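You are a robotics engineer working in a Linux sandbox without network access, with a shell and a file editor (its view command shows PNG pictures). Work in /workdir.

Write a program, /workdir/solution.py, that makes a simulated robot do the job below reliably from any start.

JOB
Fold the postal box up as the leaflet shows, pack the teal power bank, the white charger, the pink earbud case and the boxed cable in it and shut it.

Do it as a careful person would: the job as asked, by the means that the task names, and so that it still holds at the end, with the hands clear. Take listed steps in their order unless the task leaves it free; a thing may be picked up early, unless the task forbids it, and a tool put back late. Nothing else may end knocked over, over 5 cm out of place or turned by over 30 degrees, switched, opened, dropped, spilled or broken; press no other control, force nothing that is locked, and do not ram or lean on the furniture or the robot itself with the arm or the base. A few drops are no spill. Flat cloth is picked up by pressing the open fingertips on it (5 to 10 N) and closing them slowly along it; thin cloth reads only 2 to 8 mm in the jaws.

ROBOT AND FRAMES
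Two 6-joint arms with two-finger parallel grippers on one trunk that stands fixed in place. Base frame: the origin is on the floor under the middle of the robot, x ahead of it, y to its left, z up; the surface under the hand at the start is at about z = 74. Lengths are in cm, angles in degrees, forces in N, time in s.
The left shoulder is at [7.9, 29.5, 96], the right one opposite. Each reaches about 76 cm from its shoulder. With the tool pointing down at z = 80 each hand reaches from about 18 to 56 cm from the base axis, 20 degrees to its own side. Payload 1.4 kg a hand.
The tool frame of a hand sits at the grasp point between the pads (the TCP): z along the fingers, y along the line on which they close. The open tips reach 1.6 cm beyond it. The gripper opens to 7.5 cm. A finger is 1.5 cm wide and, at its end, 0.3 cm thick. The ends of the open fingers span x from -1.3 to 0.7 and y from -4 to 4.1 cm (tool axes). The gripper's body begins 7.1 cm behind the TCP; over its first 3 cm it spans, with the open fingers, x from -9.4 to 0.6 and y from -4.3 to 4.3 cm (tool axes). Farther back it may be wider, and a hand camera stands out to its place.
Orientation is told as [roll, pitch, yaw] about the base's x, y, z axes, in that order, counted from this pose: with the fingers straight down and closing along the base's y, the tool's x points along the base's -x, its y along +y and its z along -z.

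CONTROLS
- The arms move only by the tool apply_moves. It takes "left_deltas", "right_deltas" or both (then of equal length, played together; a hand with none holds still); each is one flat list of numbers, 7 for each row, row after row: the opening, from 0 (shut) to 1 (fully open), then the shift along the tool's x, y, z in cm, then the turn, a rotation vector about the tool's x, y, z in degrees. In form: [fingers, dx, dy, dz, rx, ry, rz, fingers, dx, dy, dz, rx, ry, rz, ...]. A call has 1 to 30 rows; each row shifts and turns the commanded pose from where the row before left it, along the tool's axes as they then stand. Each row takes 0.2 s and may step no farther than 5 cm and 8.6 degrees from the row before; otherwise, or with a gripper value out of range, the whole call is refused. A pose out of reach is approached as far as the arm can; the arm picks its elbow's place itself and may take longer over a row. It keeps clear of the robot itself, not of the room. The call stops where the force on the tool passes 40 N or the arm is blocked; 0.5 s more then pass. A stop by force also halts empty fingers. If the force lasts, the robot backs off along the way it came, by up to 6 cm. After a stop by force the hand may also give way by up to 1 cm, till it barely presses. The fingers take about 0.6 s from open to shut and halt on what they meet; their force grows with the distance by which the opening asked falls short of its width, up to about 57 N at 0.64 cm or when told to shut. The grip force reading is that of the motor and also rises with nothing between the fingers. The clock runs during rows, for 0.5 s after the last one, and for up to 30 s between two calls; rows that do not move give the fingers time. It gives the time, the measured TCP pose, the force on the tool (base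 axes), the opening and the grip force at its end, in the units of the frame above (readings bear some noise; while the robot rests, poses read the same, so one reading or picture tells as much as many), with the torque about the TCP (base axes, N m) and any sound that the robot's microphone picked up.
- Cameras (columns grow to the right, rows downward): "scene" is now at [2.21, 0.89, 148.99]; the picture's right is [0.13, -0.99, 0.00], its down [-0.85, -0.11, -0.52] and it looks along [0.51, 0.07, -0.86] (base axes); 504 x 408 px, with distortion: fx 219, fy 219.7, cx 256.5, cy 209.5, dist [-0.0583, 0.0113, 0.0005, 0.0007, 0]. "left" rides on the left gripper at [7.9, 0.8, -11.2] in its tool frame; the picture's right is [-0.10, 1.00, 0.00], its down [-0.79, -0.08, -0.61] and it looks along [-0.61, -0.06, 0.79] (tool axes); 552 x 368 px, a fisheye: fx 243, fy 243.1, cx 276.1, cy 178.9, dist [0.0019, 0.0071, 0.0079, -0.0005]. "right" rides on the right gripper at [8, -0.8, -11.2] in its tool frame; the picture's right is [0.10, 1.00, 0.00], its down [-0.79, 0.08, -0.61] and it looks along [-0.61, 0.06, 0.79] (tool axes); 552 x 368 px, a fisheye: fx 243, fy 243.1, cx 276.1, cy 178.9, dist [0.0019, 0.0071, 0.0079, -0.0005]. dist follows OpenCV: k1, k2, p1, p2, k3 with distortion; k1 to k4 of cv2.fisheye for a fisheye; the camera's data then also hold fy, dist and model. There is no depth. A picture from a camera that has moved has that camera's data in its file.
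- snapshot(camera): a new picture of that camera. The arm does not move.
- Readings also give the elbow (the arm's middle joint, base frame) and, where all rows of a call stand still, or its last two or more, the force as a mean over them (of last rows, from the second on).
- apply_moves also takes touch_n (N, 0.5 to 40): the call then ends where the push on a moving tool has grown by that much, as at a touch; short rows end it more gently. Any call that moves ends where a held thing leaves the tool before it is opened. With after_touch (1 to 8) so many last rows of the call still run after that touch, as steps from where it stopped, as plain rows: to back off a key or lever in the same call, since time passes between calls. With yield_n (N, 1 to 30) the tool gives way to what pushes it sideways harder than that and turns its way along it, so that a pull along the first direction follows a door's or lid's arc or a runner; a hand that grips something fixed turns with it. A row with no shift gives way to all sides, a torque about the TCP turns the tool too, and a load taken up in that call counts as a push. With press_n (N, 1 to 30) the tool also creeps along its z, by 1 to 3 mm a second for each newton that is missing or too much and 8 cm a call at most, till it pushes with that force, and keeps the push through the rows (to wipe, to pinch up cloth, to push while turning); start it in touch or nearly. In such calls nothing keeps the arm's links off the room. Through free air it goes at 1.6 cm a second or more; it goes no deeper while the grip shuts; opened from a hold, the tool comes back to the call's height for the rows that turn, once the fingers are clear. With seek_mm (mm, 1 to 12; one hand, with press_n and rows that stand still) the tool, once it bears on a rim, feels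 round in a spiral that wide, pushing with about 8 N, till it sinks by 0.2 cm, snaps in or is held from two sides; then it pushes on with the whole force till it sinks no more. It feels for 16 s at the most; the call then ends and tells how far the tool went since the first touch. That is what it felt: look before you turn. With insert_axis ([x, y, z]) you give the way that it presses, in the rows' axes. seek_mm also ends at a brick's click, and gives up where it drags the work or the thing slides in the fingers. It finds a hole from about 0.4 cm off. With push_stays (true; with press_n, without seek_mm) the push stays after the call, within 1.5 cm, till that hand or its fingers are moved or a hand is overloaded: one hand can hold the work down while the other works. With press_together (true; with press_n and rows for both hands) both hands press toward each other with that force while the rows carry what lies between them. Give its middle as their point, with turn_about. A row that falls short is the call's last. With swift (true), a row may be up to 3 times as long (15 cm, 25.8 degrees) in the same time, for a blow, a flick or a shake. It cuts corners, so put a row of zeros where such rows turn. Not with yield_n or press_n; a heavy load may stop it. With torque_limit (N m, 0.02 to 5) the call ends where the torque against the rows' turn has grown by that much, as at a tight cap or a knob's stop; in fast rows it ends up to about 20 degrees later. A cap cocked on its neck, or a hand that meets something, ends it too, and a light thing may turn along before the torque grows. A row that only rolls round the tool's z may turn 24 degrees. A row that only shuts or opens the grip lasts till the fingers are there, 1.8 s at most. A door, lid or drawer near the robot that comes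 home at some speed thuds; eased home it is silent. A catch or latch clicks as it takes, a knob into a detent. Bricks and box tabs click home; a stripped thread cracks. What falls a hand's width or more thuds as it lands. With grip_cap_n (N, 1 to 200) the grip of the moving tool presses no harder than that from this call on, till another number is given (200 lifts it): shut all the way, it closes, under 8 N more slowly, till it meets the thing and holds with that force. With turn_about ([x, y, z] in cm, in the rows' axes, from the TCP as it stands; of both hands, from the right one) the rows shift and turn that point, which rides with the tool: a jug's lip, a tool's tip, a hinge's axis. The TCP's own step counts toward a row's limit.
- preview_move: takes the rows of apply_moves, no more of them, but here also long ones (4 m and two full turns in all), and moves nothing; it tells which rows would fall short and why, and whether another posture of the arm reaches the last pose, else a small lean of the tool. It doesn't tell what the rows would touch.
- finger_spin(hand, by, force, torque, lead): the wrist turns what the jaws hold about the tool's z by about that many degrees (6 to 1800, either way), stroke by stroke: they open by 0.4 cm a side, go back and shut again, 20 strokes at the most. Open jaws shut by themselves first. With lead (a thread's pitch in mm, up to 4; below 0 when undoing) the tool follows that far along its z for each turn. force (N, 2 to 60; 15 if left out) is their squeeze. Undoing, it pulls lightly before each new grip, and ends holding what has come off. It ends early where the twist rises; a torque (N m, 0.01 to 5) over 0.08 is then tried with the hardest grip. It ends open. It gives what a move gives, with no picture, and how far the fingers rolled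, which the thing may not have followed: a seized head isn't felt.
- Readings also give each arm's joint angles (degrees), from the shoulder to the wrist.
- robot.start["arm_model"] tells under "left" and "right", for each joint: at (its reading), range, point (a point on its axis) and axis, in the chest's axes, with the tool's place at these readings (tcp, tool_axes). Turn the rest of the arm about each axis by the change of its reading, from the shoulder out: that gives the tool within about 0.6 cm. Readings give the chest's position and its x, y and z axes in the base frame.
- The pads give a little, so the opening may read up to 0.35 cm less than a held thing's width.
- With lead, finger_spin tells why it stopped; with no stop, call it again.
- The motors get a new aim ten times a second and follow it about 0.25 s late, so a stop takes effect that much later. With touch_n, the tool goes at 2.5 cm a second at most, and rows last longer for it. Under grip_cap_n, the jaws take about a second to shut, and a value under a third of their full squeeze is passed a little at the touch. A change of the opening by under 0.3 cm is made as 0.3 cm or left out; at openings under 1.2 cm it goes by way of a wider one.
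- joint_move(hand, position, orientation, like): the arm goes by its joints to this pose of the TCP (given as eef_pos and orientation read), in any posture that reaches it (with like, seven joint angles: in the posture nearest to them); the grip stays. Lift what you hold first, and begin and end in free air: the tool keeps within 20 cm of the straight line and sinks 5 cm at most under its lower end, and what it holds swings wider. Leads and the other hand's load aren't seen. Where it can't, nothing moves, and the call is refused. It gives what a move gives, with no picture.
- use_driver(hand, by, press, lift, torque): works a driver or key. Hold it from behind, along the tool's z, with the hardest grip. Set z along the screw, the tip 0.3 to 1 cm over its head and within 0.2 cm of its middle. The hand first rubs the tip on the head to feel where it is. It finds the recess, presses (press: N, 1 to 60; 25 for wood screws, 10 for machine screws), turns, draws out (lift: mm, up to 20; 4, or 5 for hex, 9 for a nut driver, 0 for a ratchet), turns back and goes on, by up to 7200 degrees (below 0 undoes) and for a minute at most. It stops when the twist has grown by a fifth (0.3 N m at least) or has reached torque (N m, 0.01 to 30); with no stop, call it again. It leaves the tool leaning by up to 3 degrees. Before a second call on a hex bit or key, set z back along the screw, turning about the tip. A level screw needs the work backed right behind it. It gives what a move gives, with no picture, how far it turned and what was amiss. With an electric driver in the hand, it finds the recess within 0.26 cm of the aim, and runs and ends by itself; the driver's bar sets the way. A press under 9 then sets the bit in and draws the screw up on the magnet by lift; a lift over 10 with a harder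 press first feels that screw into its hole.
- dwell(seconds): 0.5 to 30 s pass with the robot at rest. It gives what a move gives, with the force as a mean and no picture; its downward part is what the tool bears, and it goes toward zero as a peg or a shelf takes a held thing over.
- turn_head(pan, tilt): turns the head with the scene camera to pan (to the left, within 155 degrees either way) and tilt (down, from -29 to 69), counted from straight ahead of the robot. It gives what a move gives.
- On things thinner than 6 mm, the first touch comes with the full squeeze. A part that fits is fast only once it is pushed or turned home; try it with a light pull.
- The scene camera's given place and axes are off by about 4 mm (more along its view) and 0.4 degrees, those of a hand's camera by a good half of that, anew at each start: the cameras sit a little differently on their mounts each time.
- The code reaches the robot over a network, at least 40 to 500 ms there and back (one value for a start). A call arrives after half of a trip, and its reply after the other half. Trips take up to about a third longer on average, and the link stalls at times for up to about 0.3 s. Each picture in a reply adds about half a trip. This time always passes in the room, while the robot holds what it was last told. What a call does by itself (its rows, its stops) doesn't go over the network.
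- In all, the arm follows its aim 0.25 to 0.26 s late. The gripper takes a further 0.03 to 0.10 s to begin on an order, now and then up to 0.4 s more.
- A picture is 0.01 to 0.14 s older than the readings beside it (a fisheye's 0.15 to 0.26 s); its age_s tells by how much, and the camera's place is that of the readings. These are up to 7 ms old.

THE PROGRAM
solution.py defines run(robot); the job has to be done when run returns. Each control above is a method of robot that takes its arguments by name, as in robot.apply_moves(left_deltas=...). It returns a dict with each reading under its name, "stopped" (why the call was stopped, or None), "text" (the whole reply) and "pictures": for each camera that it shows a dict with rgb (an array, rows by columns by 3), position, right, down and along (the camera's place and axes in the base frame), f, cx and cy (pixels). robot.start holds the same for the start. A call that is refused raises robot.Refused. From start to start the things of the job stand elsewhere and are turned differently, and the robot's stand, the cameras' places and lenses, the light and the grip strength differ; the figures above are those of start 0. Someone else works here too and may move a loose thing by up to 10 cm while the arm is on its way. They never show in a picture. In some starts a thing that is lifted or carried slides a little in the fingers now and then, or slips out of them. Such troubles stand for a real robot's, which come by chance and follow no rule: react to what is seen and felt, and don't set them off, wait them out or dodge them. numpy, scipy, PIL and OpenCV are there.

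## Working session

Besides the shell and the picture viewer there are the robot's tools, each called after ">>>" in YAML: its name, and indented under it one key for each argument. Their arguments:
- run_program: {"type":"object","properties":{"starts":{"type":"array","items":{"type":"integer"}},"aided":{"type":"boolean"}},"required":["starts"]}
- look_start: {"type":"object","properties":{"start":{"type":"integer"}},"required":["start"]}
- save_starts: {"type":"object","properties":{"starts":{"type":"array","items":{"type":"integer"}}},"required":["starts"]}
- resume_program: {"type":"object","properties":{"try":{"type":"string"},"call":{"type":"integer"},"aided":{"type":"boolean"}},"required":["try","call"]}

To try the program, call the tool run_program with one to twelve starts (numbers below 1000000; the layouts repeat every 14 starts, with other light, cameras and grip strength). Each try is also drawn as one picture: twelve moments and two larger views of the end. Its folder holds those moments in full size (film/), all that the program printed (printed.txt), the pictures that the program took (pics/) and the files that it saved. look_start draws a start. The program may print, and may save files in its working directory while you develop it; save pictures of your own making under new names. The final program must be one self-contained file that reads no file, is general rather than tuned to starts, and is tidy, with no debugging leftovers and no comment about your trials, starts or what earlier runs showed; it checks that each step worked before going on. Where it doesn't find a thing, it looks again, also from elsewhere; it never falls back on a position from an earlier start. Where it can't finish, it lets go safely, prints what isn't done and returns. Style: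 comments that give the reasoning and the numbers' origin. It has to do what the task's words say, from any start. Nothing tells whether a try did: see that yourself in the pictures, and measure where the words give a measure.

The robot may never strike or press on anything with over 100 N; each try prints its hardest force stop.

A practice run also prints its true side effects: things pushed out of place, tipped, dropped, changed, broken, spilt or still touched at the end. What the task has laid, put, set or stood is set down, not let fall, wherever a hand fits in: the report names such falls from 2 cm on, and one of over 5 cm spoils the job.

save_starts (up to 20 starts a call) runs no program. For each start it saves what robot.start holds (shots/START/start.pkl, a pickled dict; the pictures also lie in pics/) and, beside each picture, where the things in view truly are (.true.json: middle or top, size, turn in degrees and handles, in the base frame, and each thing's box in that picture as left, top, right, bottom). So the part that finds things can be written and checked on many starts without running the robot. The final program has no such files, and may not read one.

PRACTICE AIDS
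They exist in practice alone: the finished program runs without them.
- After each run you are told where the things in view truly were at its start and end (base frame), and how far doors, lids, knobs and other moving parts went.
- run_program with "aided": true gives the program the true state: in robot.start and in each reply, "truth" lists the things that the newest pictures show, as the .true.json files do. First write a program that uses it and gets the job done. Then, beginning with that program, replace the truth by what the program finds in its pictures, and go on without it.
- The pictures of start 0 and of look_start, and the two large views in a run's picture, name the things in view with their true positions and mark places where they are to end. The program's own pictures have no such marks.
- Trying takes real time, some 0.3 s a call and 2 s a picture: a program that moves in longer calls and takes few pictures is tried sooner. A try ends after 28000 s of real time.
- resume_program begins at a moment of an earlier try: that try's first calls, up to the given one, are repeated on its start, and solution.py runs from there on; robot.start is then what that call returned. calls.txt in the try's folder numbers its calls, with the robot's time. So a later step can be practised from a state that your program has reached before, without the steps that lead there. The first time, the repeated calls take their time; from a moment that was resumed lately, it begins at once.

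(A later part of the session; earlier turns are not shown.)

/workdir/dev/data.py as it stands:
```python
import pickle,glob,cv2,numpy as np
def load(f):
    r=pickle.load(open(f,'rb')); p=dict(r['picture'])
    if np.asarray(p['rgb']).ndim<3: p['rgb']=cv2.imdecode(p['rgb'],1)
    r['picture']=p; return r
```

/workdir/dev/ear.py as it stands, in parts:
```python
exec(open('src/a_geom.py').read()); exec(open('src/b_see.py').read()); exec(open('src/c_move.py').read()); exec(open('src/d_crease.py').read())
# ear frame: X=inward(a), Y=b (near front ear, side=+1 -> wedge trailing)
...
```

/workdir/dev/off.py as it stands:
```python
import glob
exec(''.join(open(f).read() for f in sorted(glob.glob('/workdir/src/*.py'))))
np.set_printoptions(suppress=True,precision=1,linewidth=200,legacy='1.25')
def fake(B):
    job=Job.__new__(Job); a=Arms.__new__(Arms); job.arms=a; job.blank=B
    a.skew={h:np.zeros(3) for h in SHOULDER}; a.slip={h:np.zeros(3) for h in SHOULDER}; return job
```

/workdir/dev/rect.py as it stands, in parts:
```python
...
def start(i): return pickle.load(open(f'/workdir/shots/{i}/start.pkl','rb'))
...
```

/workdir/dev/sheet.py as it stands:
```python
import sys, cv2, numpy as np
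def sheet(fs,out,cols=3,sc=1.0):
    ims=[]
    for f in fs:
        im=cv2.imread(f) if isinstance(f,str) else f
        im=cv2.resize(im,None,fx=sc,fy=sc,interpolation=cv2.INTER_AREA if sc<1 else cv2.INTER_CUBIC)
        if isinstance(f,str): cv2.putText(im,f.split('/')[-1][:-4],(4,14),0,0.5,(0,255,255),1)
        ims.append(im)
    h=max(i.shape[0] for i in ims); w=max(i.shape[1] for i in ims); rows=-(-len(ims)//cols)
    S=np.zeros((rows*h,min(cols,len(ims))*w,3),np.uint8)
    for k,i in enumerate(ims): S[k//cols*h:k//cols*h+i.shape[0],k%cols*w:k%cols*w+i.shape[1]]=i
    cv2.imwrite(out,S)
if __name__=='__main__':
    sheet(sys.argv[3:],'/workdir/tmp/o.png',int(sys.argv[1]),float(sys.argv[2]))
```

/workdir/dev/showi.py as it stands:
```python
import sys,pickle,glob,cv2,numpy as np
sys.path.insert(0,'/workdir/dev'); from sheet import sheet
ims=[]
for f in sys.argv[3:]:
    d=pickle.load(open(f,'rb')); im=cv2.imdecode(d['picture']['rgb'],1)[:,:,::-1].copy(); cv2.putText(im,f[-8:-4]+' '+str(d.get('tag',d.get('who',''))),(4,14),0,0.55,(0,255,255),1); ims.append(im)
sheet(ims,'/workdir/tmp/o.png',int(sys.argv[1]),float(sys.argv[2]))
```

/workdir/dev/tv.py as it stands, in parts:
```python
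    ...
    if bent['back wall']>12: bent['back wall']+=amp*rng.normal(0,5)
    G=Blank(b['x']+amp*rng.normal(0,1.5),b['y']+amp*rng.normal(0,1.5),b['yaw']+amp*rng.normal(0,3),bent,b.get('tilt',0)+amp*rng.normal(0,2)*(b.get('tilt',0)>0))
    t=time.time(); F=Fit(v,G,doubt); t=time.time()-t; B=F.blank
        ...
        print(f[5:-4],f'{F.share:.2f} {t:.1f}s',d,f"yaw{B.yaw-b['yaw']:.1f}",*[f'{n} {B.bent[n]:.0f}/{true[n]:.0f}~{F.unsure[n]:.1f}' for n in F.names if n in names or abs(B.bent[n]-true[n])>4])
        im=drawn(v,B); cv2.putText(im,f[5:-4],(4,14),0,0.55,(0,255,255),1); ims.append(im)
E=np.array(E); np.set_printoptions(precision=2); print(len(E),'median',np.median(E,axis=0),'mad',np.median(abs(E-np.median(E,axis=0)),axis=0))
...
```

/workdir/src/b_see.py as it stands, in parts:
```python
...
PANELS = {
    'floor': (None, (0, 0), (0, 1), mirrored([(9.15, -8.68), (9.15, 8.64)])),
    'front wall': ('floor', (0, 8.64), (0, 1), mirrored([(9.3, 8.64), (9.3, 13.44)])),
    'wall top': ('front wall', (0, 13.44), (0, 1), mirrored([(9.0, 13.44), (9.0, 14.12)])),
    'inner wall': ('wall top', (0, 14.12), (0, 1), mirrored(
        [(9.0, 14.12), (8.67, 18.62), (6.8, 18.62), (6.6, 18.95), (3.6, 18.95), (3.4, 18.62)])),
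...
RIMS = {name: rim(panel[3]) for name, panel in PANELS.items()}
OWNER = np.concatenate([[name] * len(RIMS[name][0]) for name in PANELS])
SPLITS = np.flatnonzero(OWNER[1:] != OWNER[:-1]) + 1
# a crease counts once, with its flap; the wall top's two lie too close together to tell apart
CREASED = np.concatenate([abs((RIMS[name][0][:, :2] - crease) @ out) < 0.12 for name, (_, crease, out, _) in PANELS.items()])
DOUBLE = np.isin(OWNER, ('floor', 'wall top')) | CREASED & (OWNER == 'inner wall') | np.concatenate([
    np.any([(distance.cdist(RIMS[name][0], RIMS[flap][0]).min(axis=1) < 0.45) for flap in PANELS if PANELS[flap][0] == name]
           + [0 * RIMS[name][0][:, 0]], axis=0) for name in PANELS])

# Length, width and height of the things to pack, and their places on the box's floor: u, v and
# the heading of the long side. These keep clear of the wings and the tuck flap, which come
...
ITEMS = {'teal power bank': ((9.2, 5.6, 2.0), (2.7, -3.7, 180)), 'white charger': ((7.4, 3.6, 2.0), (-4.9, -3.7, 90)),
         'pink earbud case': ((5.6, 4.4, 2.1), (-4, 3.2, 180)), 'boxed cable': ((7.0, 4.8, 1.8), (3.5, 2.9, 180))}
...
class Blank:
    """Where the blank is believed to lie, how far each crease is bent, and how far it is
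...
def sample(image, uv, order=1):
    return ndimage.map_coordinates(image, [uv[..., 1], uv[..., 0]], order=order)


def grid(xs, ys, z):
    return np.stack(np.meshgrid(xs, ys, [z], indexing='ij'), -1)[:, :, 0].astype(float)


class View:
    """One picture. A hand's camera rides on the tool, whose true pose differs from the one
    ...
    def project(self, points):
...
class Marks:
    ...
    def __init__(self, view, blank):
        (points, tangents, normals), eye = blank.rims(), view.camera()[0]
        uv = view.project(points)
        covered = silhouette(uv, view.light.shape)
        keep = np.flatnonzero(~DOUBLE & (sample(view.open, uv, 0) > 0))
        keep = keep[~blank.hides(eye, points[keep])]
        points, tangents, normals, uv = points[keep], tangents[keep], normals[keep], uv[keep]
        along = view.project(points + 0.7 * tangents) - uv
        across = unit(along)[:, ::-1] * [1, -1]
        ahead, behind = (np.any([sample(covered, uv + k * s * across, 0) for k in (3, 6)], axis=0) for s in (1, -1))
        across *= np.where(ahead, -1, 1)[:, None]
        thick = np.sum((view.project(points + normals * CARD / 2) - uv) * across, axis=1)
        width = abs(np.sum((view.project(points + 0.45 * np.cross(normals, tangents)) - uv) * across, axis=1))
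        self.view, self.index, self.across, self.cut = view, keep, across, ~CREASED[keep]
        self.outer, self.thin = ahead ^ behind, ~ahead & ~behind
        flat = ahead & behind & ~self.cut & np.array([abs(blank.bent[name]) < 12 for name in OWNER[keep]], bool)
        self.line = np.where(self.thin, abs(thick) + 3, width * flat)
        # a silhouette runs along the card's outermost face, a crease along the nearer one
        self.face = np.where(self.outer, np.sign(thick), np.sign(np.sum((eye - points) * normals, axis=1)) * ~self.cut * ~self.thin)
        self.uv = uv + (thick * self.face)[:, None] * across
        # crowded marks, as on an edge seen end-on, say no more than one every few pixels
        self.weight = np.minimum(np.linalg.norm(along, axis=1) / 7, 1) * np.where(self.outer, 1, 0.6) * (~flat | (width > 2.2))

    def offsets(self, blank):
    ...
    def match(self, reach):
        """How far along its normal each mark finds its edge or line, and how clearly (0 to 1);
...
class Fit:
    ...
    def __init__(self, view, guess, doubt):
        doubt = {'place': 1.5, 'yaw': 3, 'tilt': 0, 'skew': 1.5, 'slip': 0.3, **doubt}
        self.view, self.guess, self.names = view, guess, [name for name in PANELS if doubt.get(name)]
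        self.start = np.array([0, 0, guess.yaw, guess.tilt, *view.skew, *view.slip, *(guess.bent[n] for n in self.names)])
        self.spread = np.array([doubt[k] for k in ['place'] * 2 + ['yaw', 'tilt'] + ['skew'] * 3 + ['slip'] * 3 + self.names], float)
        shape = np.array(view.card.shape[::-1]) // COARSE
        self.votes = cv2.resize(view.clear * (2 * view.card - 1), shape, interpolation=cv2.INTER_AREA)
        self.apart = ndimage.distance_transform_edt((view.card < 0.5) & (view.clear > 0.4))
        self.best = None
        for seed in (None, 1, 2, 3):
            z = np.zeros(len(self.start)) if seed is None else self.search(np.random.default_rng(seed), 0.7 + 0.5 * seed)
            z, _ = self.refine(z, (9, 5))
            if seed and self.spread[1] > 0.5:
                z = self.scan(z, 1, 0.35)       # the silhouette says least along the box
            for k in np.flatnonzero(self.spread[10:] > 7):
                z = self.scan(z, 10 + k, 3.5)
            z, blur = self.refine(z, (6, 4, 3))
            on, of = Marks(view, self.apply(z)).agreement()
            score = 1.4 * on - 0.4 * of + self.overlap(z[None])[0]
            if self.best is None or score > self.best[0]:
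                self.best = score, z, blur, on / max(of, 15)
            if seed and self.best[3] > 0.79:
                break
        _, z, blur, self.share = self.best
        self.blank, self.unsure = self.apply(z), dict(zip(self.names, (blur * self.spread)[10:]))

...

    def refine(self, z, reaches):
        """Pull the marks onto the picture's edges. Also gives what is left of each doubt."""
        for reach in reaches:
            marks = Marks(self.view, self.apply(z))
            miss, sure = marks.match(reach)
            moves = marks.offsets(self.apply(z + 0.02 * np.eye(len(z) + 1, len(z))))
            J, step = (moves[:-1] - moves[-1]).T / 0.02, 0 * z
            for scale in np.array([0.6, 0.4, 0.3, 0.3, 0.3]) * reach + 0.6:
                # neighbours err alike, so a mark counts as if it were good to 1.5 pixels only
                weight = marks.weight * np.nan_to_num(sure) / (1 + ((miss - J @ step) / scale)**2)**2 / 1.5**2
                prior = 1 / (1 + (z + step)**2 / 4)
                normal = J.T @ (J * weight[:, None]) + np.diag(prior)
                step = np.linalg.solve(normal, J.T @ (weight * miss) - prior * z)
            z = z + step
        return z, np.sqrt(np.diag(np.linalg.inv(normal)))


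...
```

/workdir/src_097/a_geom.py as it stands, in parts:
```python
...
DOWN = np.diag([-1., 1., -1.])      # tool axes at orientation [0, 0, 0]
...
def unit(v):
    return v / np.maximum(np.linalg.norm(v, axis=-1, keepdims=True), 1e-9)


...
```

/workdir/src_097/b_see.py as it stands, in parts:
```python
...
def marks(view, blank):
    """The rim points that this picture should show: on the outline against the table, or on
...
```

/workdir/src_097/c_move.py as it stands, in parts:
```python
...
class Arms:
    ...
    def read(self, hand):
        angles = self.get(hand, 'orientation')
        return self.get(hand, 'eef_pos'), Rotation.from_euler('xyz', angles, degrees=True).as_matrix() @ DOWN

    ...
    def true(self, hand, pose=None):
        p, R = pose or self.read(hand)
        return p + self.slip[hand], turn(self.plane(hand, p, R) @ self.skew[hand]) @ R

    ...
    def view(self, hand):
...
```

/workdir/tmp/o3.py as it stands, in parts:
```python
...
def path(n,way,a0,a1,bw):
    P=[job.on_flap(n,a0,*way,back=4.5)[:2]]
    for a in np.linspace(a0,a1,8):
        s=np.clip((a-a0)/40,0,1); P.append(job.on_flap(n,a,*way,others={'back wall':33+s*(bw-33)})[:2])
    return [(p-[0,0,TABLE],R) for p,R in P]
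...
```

View /workdir/tmp/o.png

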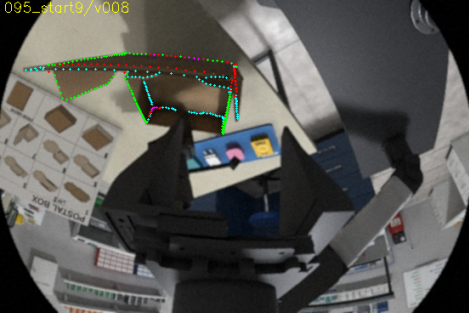

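```bash
cd /workdir; sed 's/        im=drawn(v,B);/        m=Marks(v,B); k=OWNER=="far wing"; print((OWNER[m.index]=="far wing").sum(), B.hides(v.camera()[0],B.rims()[0][k]).mean(), B.bent["far wing"], [(n,((v.camera()[0]-t)@R).round(2)) for n,(R,t) in B.frames().items() if n in ("lid","tuck")]); im=drawn(v,B);/' dev/tv.py > tmp/tv2.py; ALL=1 python tmp/tv2.py 1 runs/095_start9/v00[1-8].pkl | tail -3; python dev/sheet.py 1 1 tmp/o.png; python -c "
import cv2; im=cv2.imread('/workdir/tmp/o.png'); cv2.imwrite('/workdir/tmp/o.png',cv2.resize(im[626:800,469:760],None,fx=3,fy=3))"
```

```text
095_start9/v008 0.86 0.8s [0.1 0.6 0.6] yaw-0.3 near wing 111/84~1.9
43 0.10416666666666667 89.11574967232963 [('lid', array([ -7.8, -44.7,  -1.7])), ('tuck', array([ -7.8, -44.8,  -0.5]))]
8 median [0.08 0.24 0.24 0.13 0.86 0.77] mad [0.29 0.37 0.39 1.56 0.04 0.11]
```

View /workdir/tmp/o.png

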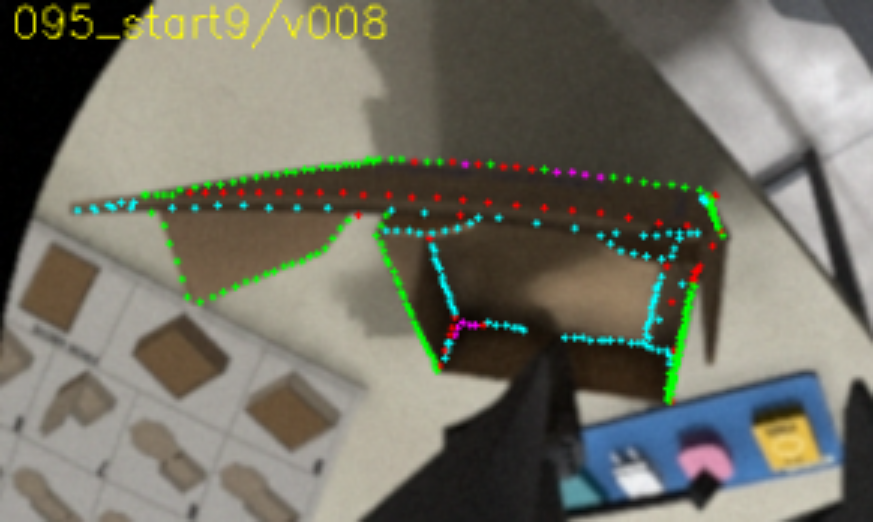

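```bash
cd /workdir; python - <<'P'
s=open('src/b_see.py').read()
s=s.replace("""        self.weight = np.minimum(np.linalg.norm(along, axis=1) / 7, 1) * np.where(self.outer, 1, 0.6) * (~flat | (width > 2.2))
""","""        crowd = np.maximum(1 - distance.cdist(uv, uv) / 7, 0).sum(axis=1)
        # the wall top's two creases lie too close together to tell apart
        faint = flat & ((width < 2.2) | np.isin(OWNER[keep], ('wall top', 'inner wall')))
        self.weight = np.where(self.outer | self.thin, 1, 0.6) * ~faint / crowd
""")
s=s.replace("""        along = view.project(points + 0.7 * tangents) - uv
        across = unit(along)[:, ::-1] * [1, -1]
""","""        across = unit(view.project(points + 0.2 * tangents) - uv)[:, ::-1] * [1, -1]
""")
a=s.index("# a crease counts once"); b=s.index("# Length, width and height of the things")
s=s[:a]+'''CREASED = np.concatenate([abs((RIMS[name][0][:, :2] - crease) @ out) < 0.12 for name, (_, crease, out, _) in PANELS.items()])
FLAT_RIMS = np.concatenate([points for points, _ in RIMS.values()])
# a crease counts once, with its flap
DOUBLE = (OWNER == 'floor') | ~CREASED & (distance.cdist(FLAT_RIMS, FLAT_RIMS[CREASED & (OWNER != 'floor')]).min(axis=1) < 0.36)

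'''+s[b:]
open('src/b_see.py','w').write(s)
P
(python dev/tv.py 1 runs/082_start{0,11,8}/v*.pkl runs/084_start{6,9}/v*.pkl | grep -v 'side [0-9-]*/[0-3]\?[0-9]~' | cut -c1-170 > tmp/a.txt &  SEED=4 python dev/tv.py 1 runs/08[5-7]_start9/v*.pkl runs/09[0-7]_start9/v*.pkl | cut -c1-170; wait; cat tmp/a.txt); python dev/showi.py 4 0.62 runs/096_start9/i*.pkl
```

```text
091_start9/v004 0.82 0.7s [ 0.   0.1 -0.1] yaw0.2 near back ear 47/51~1.2
091_start9/v005 0.80 0.7s [-0.1 -0.  -0.1] yaw0.9 near back ear 85/91~1.6
091_start9/v011 0.39 1.7s [-3.5  9.2  0.1] yaw18.0 near wing -6/0~3.7
093_start9/v002 0.80 0.7s [-0.1  0.6  0.1] yaw0.3 near wing 60/60~1.2
094_start9/v002 0.75 2.2s [-0.7  0.6  0.1] yaw2.0 near wing -2/0~1.3
094_start9/v004 0.74 1.9s [0.7 1.  0.1] yaw-1.2 back wall 36/32~1.7 far wing -0/0~2.1
094_start9/v006 0.85 0.9s [-0.2 -0.   0.1] yaw-0.1 far wing 80/75~1.4
094_start9/v009 0.81 0.8s [-0.1 -0.1  0. ] yaw-0.4 far wing 104/75~2.6
095_start9/v003 0.79 0.8s [ 0.6  0.1 -0.9] yaw-0.1 far wing 77/83~2.5
095_start9/v004 0.84 0.8s [0.6 0.5 0.3] yaw0.7 far wing 75/83~2.6
095_start9/v005 0.89 0.9s [-0.   0.7 -0.1] yaw-0.2 far wing 85/89~2.5
095_start9/v006 0.86 0.7s [0.8 0.1 0.8] yaw-1.1 near wing -1/0~1.9
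095_start9/v007 0.86 0.8s [0.7 0.3 0.1] yaw-2.5 near wing 108/84~3.1
095_start9/v009 0.86 0.8s [-0.   0.2  0.2] yaw0.3 near wing 105/90~1.8
095_start9/v010 0.81 1.1s [-2.7 -2.3  0.2] yaw4.6 tuck -6/-3~2.5
67 median [-0.    0.05 -0.02  0.    0.82  0.79] mad [0.1  0.11 0.12 1.38 0.04 0.15]
119 median [ 0.04 -0.01 -0.03 -0.43  0.88  0.65] mad [0.07 0.02 0.05 1.01 0.03 0.05]
```

View /workdir/tmp/o.png

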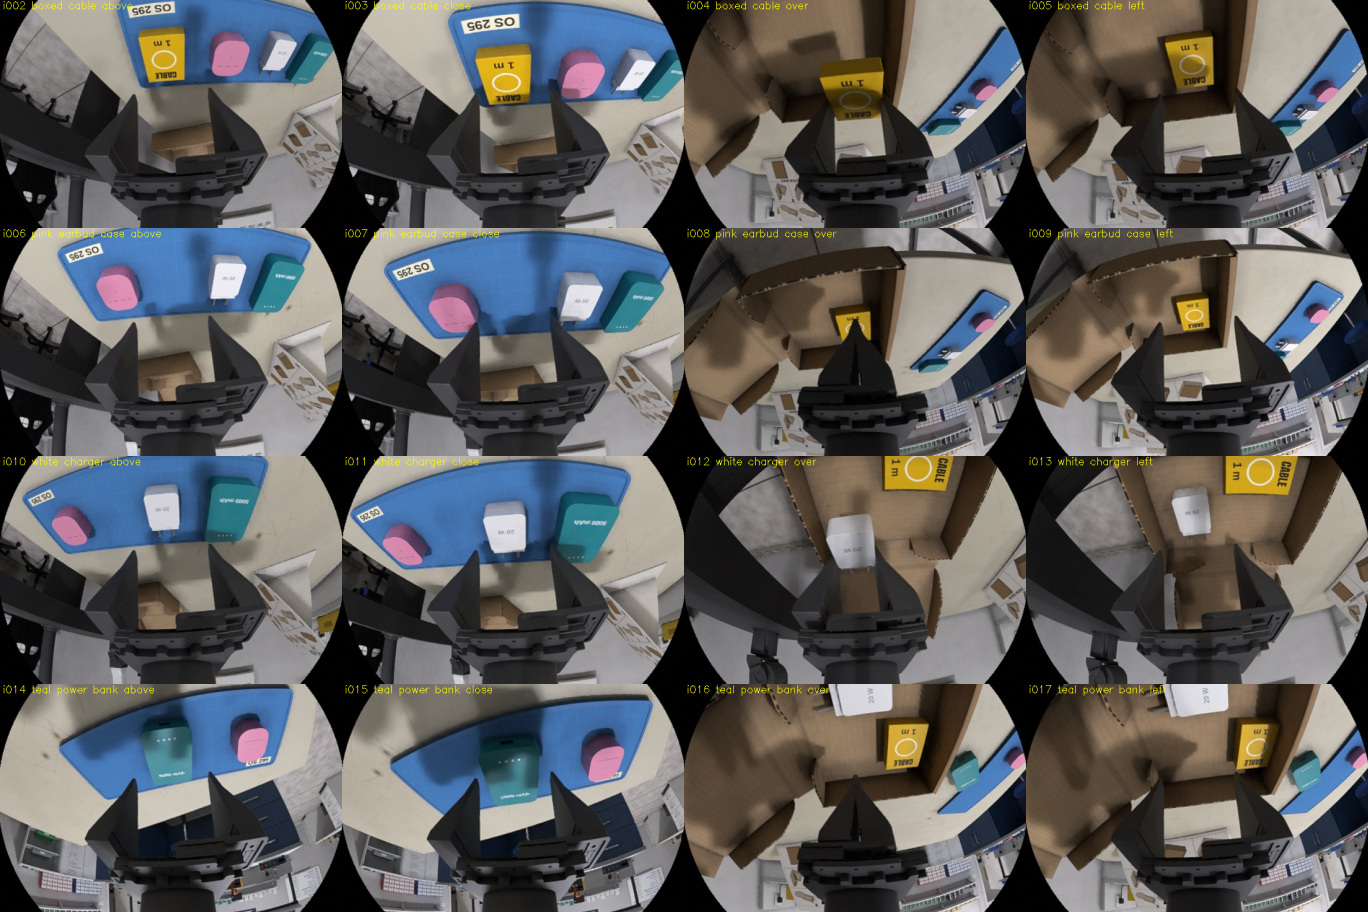

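```bash
cd /workdir; python - <<'P'
s=open('src/b_see.py').read()
s=s.replace("""            z, _ = self.refine(z, (9, 5))
""","""            unknown = np.flatnonzero(self.spread[10:] > 7)
            z, _ = self.refine(z, (9, 5), [self.names[k] for k in unknown if 'wing' in self.names[k] or 'ear' in self.names[k]])
""").replace("            for k in np.flatnonzero(self.spread[10:] > 7):\n","            for k in unknown:\n")
s=s.replace('''    def refine(self, z, reaches):
        """Pull the marks onto the picture's edges. Also gives what is left of each doubt."""''','''    def refine(self, z, reaches, but=()):
        """Pull the marks, `but` those of some flaps, onto the picture's edges. Also gives what
        is left of each doubt."""''')
s=s.replace("            miss, sure = marks.match(reach)\n","            miss, sure = marks.match(reach)\n            sure = np.nan_to_num(sure) * ~np.isin(OWNER[marks.index], but)\n").replace("marks.weight * np.nan_to_num(sure) / (1","marks.weight * sure / (1")
open('src/b_see.py','w').write(s)
s=open('dev/tv.py').read()
s=s.replace("    G=Blank(b['x']+amp*rng.normal(0,1.5),b['y']+amp*rng.normal(0,1.5),b['yaw']+amp*rng.normal(0,3)","    held=bent['front wall']>80 and r['cam']=='right'; k=0.5 if held else 1\n    if held: doubt.update(place=0.8,yaw=2)\n    G=Blank(b['x']+k*amp*rng.normal(0,1.5),b['y']+k*amp*rng.normal(0,1.5),b['yaw']+k*amp*rng.normal(0,3)")
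open('dev/tv.py','w').write(s)
P
(SEED=5 python dev/tv.py 1 runs/09[45]_start9/v*.pkl | cut -c1-170 > tmp/a.txt &  SEED=4 python dev/tv.py 1 runs/09[45]_start9/v*.pkl | cut -c1-170; wait; cat tmp/a.txt)
```

```text
094_start9/v002 0.73 2.1s [-0.9  0.3  0.2] yaw0.5 near wing -4/0~1.6
094_start9/v004 0.79 0.8s [0.6 0.7 0.1] yaw-1.7 far wing 0/0~2.1
094_start9/v006 0.84 0.9s [-0.2  0.1  0.3] yaw-1.4 far wing 79/75~1.4
095_start9/v002 0.80 0.6s [-0.3 -0.9 -0.6] yaw-0.4 back wall 31/35~1.8 far wing 4/0~1.8
095_start9/v003 0.79 1.7s [ 0.2 -0.1 -0.5] yaw1.3 far wing 91/83~2.7
095_start9/v004 0.83 0.8s [ 0.7  0.2 -0.1] yaw-2.0 lid 12/8~1.4 far wing 73/83~2.5
095_start9/v005 0.88 0.8s [-0.1  0.6 -0.2] yaw0.3 far wing 87/89~2.5
095_start9/v006 0.86 0.6s [0.8 0.1 0.9] yaw-0.8 near wing -1/0~1.8
095_start9/v007 0.86 0.7s [0.5 0.5 0.3] yaw-0.6 near wing 105/84~2.6
095_start9/v009 0.86 0.7s [-0.3  0.4  0.4] yaw0.1 near wing 100/90~2.1
095_start9/v010 0.78 0.9s [-2.5  0.   2.2] yaw4.2 tuck -6/-3~2.5
24 median [-0.09  0.03  0.03  1.38  0.83  0.81] mad [0.11 0.21 0.18 2.02 0.03 0.08]
094_start9/v002 0.75 1.9s [-0.8  0.2  0.2] yaw2.5 near wing -2/0~1.4
094_start9/v006 0.85 0.8s [-0.2  0.   0.2] yaw0.5 far wing 80/75~1.4
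095_start9/v002 0.83 0.6s [-0.7 -0.2  0.4] yaw0.8 far wing 3/0~1.8
095_start9/v003 0.77 1.7s [-0.3 -0.3 -0.7] yaw1.1 far wing 97/83~3.2
095_start9/v005 0.88 0.7s [-0.1  0.8  0. ] yaw0.0 far wing 86/89~2.5
095_start9/v006 0.87 0.6s [0.8 0.  0.9] yaw-1.0 near wing -0/0~1.8
095_start9/v007 0.87 0.7s [0.5 0.4 0.3] yaw-0.5 near wing 105/84~2.9
095_start9/v009 0.86 0.7s [-0.1  0.4  0.4] yaw0.5 near wing 101/90~2.2
095_start9/v010 0.66 0.9s [1.  0.3 0.1] yaw0.4 tuck 20/-3~1.2
24 median [-0.09  0.03  0.04  2.75  0.83  0.79] mad [0.08 0.21 0.11 2.37 0.03 0.06]
```

View /workdir/tmp/o.png

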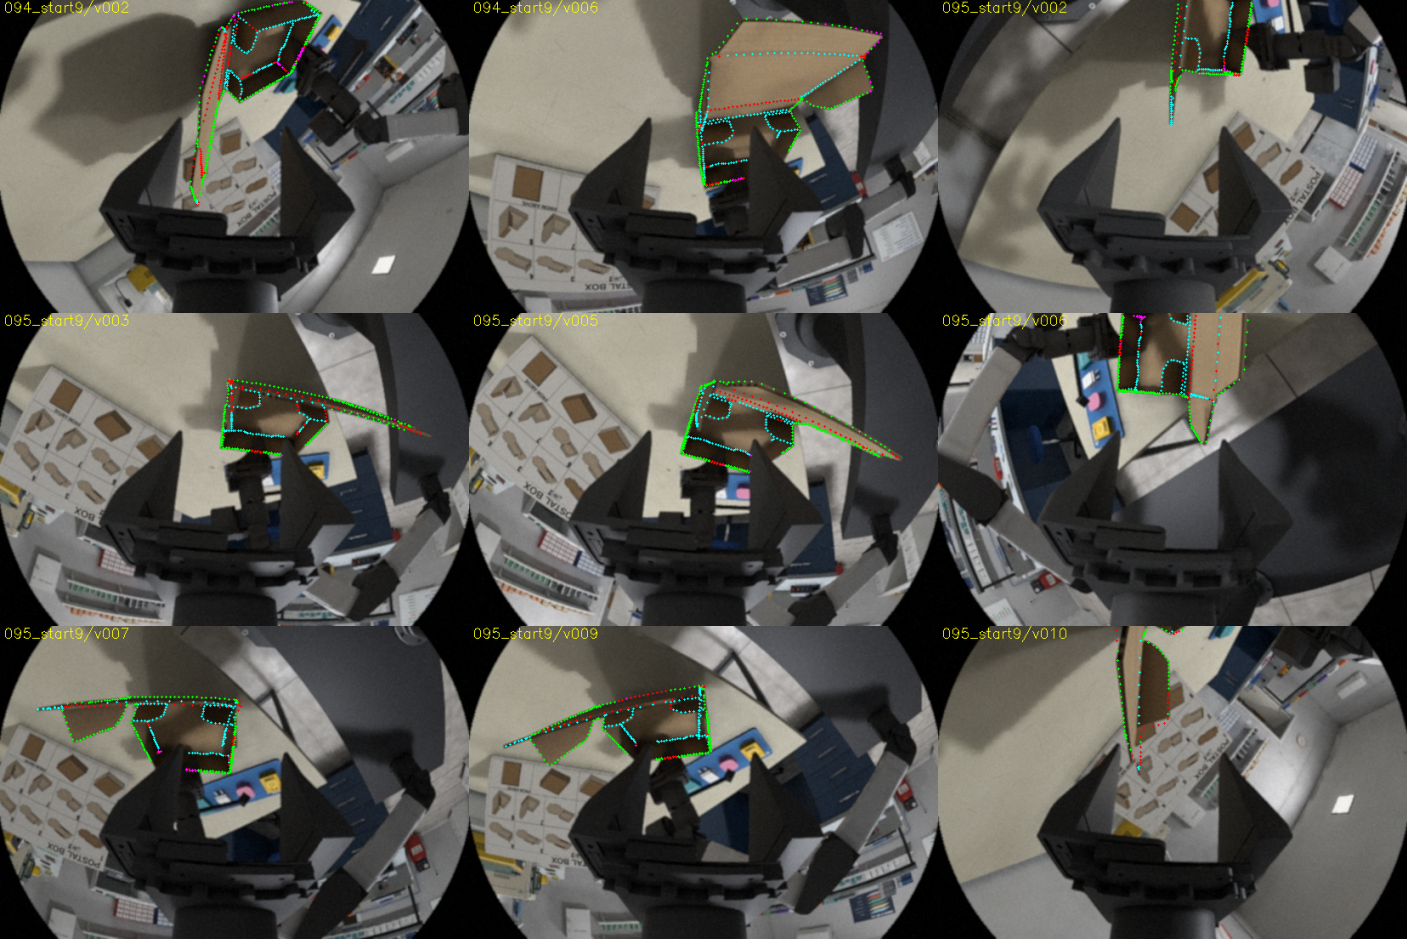

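```bash
cd /workdir; ls shots/0 shots/0/pics; cat > tmp/z.py <<'P'
exec(open('/workdir/dev/off.py').read()); exec(open('/workdir/dev/data.py').read())
import json,sys; sys.path.insert(0,'/workdir/dev'); from sheet import sheet
np.set_printoptions(precision=2)
ims=[]
S={n:[] for n in list(ITEMS)+['work tray']}
for s in range(14):
    st=pickle.load(open(f'shots/{s}/start.pkl','rb'))
    for cam in ('scene','left'):
        tr=json.load(open(glob.glob(f'shots/{s}/pics/*{cam}*.true.json')[0])); tr=tr['things'] if isinstance(tr,dict) else tr
        tool=None
        if cam=='left': tool=(np.array(st['left_eef_pos']),Rotation.from_euler('xyz',st['left_orientation'],degrees=True).as_matrix()@DOWN)
        v=View(st['pictures'][cam],[],tool)
        tl=np.median(v.light[(abs(v.red)<0.03)&(abs(v.yellow)<0.03)&(v.light>4)])
        for t in tr:
            if t['name'] in S and cam=='scene':
                c=np.array(t['centre']); c[2]+=t['size'][2]/2
                if t['name']=='work tray': 
                    if s==0: print(t)
                    continue
                if s==0: print(t)
                uv=v.project(c+grid([-.5,0,.5],[-.5,0,.5],0).reshape(-1,3))
                S[t['name']].append([np.median(sample(im,uv)) for im in (v.red,v.yellow,v.light-tl)])
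for n in ITEMS: print(n,np.percentile(S[n],[15,50,85],axis=0).T.tolist().__repr__()[:0],np.percentile(S[n],[15,50,85],axis=0).T.ravel())
for f,pts in (('i011',[(265,110),(265,150),(390,110),(100,140),(200,100),(45,92)]),('i012',[(265,130),(470,20)]),('i003',[(260,90),(260,165),(385,110),(385,135),(470,110),(235,35)]),('i015',[(270,110),(270,160)]),('i004',[(240,150),(270,100)])):
    r=load(f'runs/096_start9/{f}.pkl'); v=View(r['picture'],[],r['tool'],r['opening'],r['skew'],r['slip'],r['mount'])
    print(f,[(p,np.array([v.red[p[1],p[0]],v.yellow[p[1],p[0]],np.exp(v.light[p[1],p[0]])]).round(2).tolist()) for p in pts])
    if f in('i011','i003'):
        G=grid(np.arange(30,66,0.05),np.arange(5,35,0.05),76.7); uv=v.project(G).astype(np.float32)
        ims.append(cv2.remap(v.rgb[...,::-1].astype(np.uint8),uv[...,0],uv[...,1],1))
        for n in ITEMS:
            t=r['truth'][n]; c=t['centre']; cv2.circle(ims[-1],(int((c[1]-5)*20),int((c[0]-30)*20)),4,(0,0,255),-1)
sheet(ims,'tmp/o.png',2,1)
P
python tmp/z.py
```

```text
shots/0:
pics
start.pkl

shots/0/pics:
000_left.json
000_left.png
000_left.true.json
000_right.json
000_right.png
000_right.true.json
000_scene.json
000_scene.png
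000_scene.true.json
{'name': 'teal power bank', 'centre': [62.7, 11.8, 75.7], 'size': [5.6, 9.2, 2.0], 'yaw': 148.0, 'tilt': 0, 'foot_top_z': [74.7, 76.7], 'box': [238, 168, 261, 187]}
{'name': 'white charger', 'centre': [55.9, 16.0, 75.7], 'size': [3.6, 7.4, 2.0], 'yaw': 148.0, 'tilt': 0, 'foot_top_z': [74.7, 76.7], 'box': [228, 181, 246, 195]}
{'name': 'pink earbud case', 'centre': [49.6, 20.0, 75.7], 'size': [4.4, 5.6, 2.1], 'yaw': 148.0, 'tilt': 0, 'foot_top_z': [74.7, 76.8], 'box': [217, 193, 232, 208]}
{'name': 'boxed cable', 'centre': [42.8, 24.2, 75.6], 'size': [4.8, 7.0, 1.8], 'yaw': 148.0, 'tilt': 0, 'foot_top_z': [74.7, 76.5], 'box': [200, 204, 221, 224]}
{'name': 'work tray', 'centre': [52.9, 18.4, 74.3], 'size': [32.0, 14.0, 0.7], 'yaw': 148.0, 'tilt': 0, 'foot_top_z': [74.0, 74.7], 'box': [191, 166, 266, 232]}
teal power bank  [-0.86 -0.76 -0.61 -0.16 -0.15 -0.14 -0.45 -0.35 -0.19]
white charger  [-0.04 -0.04 -0.03 -0.12 -0.11 -0.1   0.29  0.35  0.41]
pink earbud case  [ 0.24  0.35  0.38 -0.28 -0.27 -0.21 -1.25  0.07  0.19]
boxed cable  [ 0.11  0.14  0.15  0.66  0.77  0.88 -0.17 -0.05  0.02]
i011 [((265, 110), [-0.029999999329447746, -0.11999999731779099, 225.7899932861328]), ((265, 150), [-0.03999999910593033, -0.11999999731779099, 218.64999389648438]), ((390, 110), [-0.7699999809265137, -0.18000000715255737, 108.66999816894531]), ((100, 140), [0.4000000059604645, -0.3199999928474426, 173.17999267578125]), ((200, 100), [-0.5600000023841858, -0.5, 113.5199966430664]), ((45, 92), [-0.019999999552965164, 0.009999999776482582, 158.52000427246094])]
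i012 [((265, 130), [-0.03999999910593033, -0.11999999731779099, 184.47000122070312]), ((470, 20), [0.3100000023841858, 0.5099999904632568, 25.450000762939453])]
i003 [((260, 90), [0.18000000715255737, 1.2599999904632568, 100.95999908447266]), ((260, 165), [0.20000000298023224, 1.2100000381469727, 80.4800033569336]), ((385, 110), [0.38999998569488525, -0.3100000023841858, 183.57000732421875]), ((385, 135), [0.4000000059604645, -0.3199999928474426, 171.57000732421875]), ((470, 110), [-0.029999999329447746, -0.11999999731779099, 241.07000732421875]), ((235, 35), [-0.009999999776482582, 0.009999999776482582, 106.98999786376953])]
i015 [((270, 110), [-0.8700000047683716, -0.12999999523162842, 42.36000061035156]), ((270, 160), [-0.6700000166893005, -0.1599999964237213, 110.2300033569336])]
i004 [((240, 150), [0.2199999988079071, 1.7300000190734863, 33.0]), ((270, 100), [0.27000001072883606, 1.9700000286102295, 33.22999954223633])]
```

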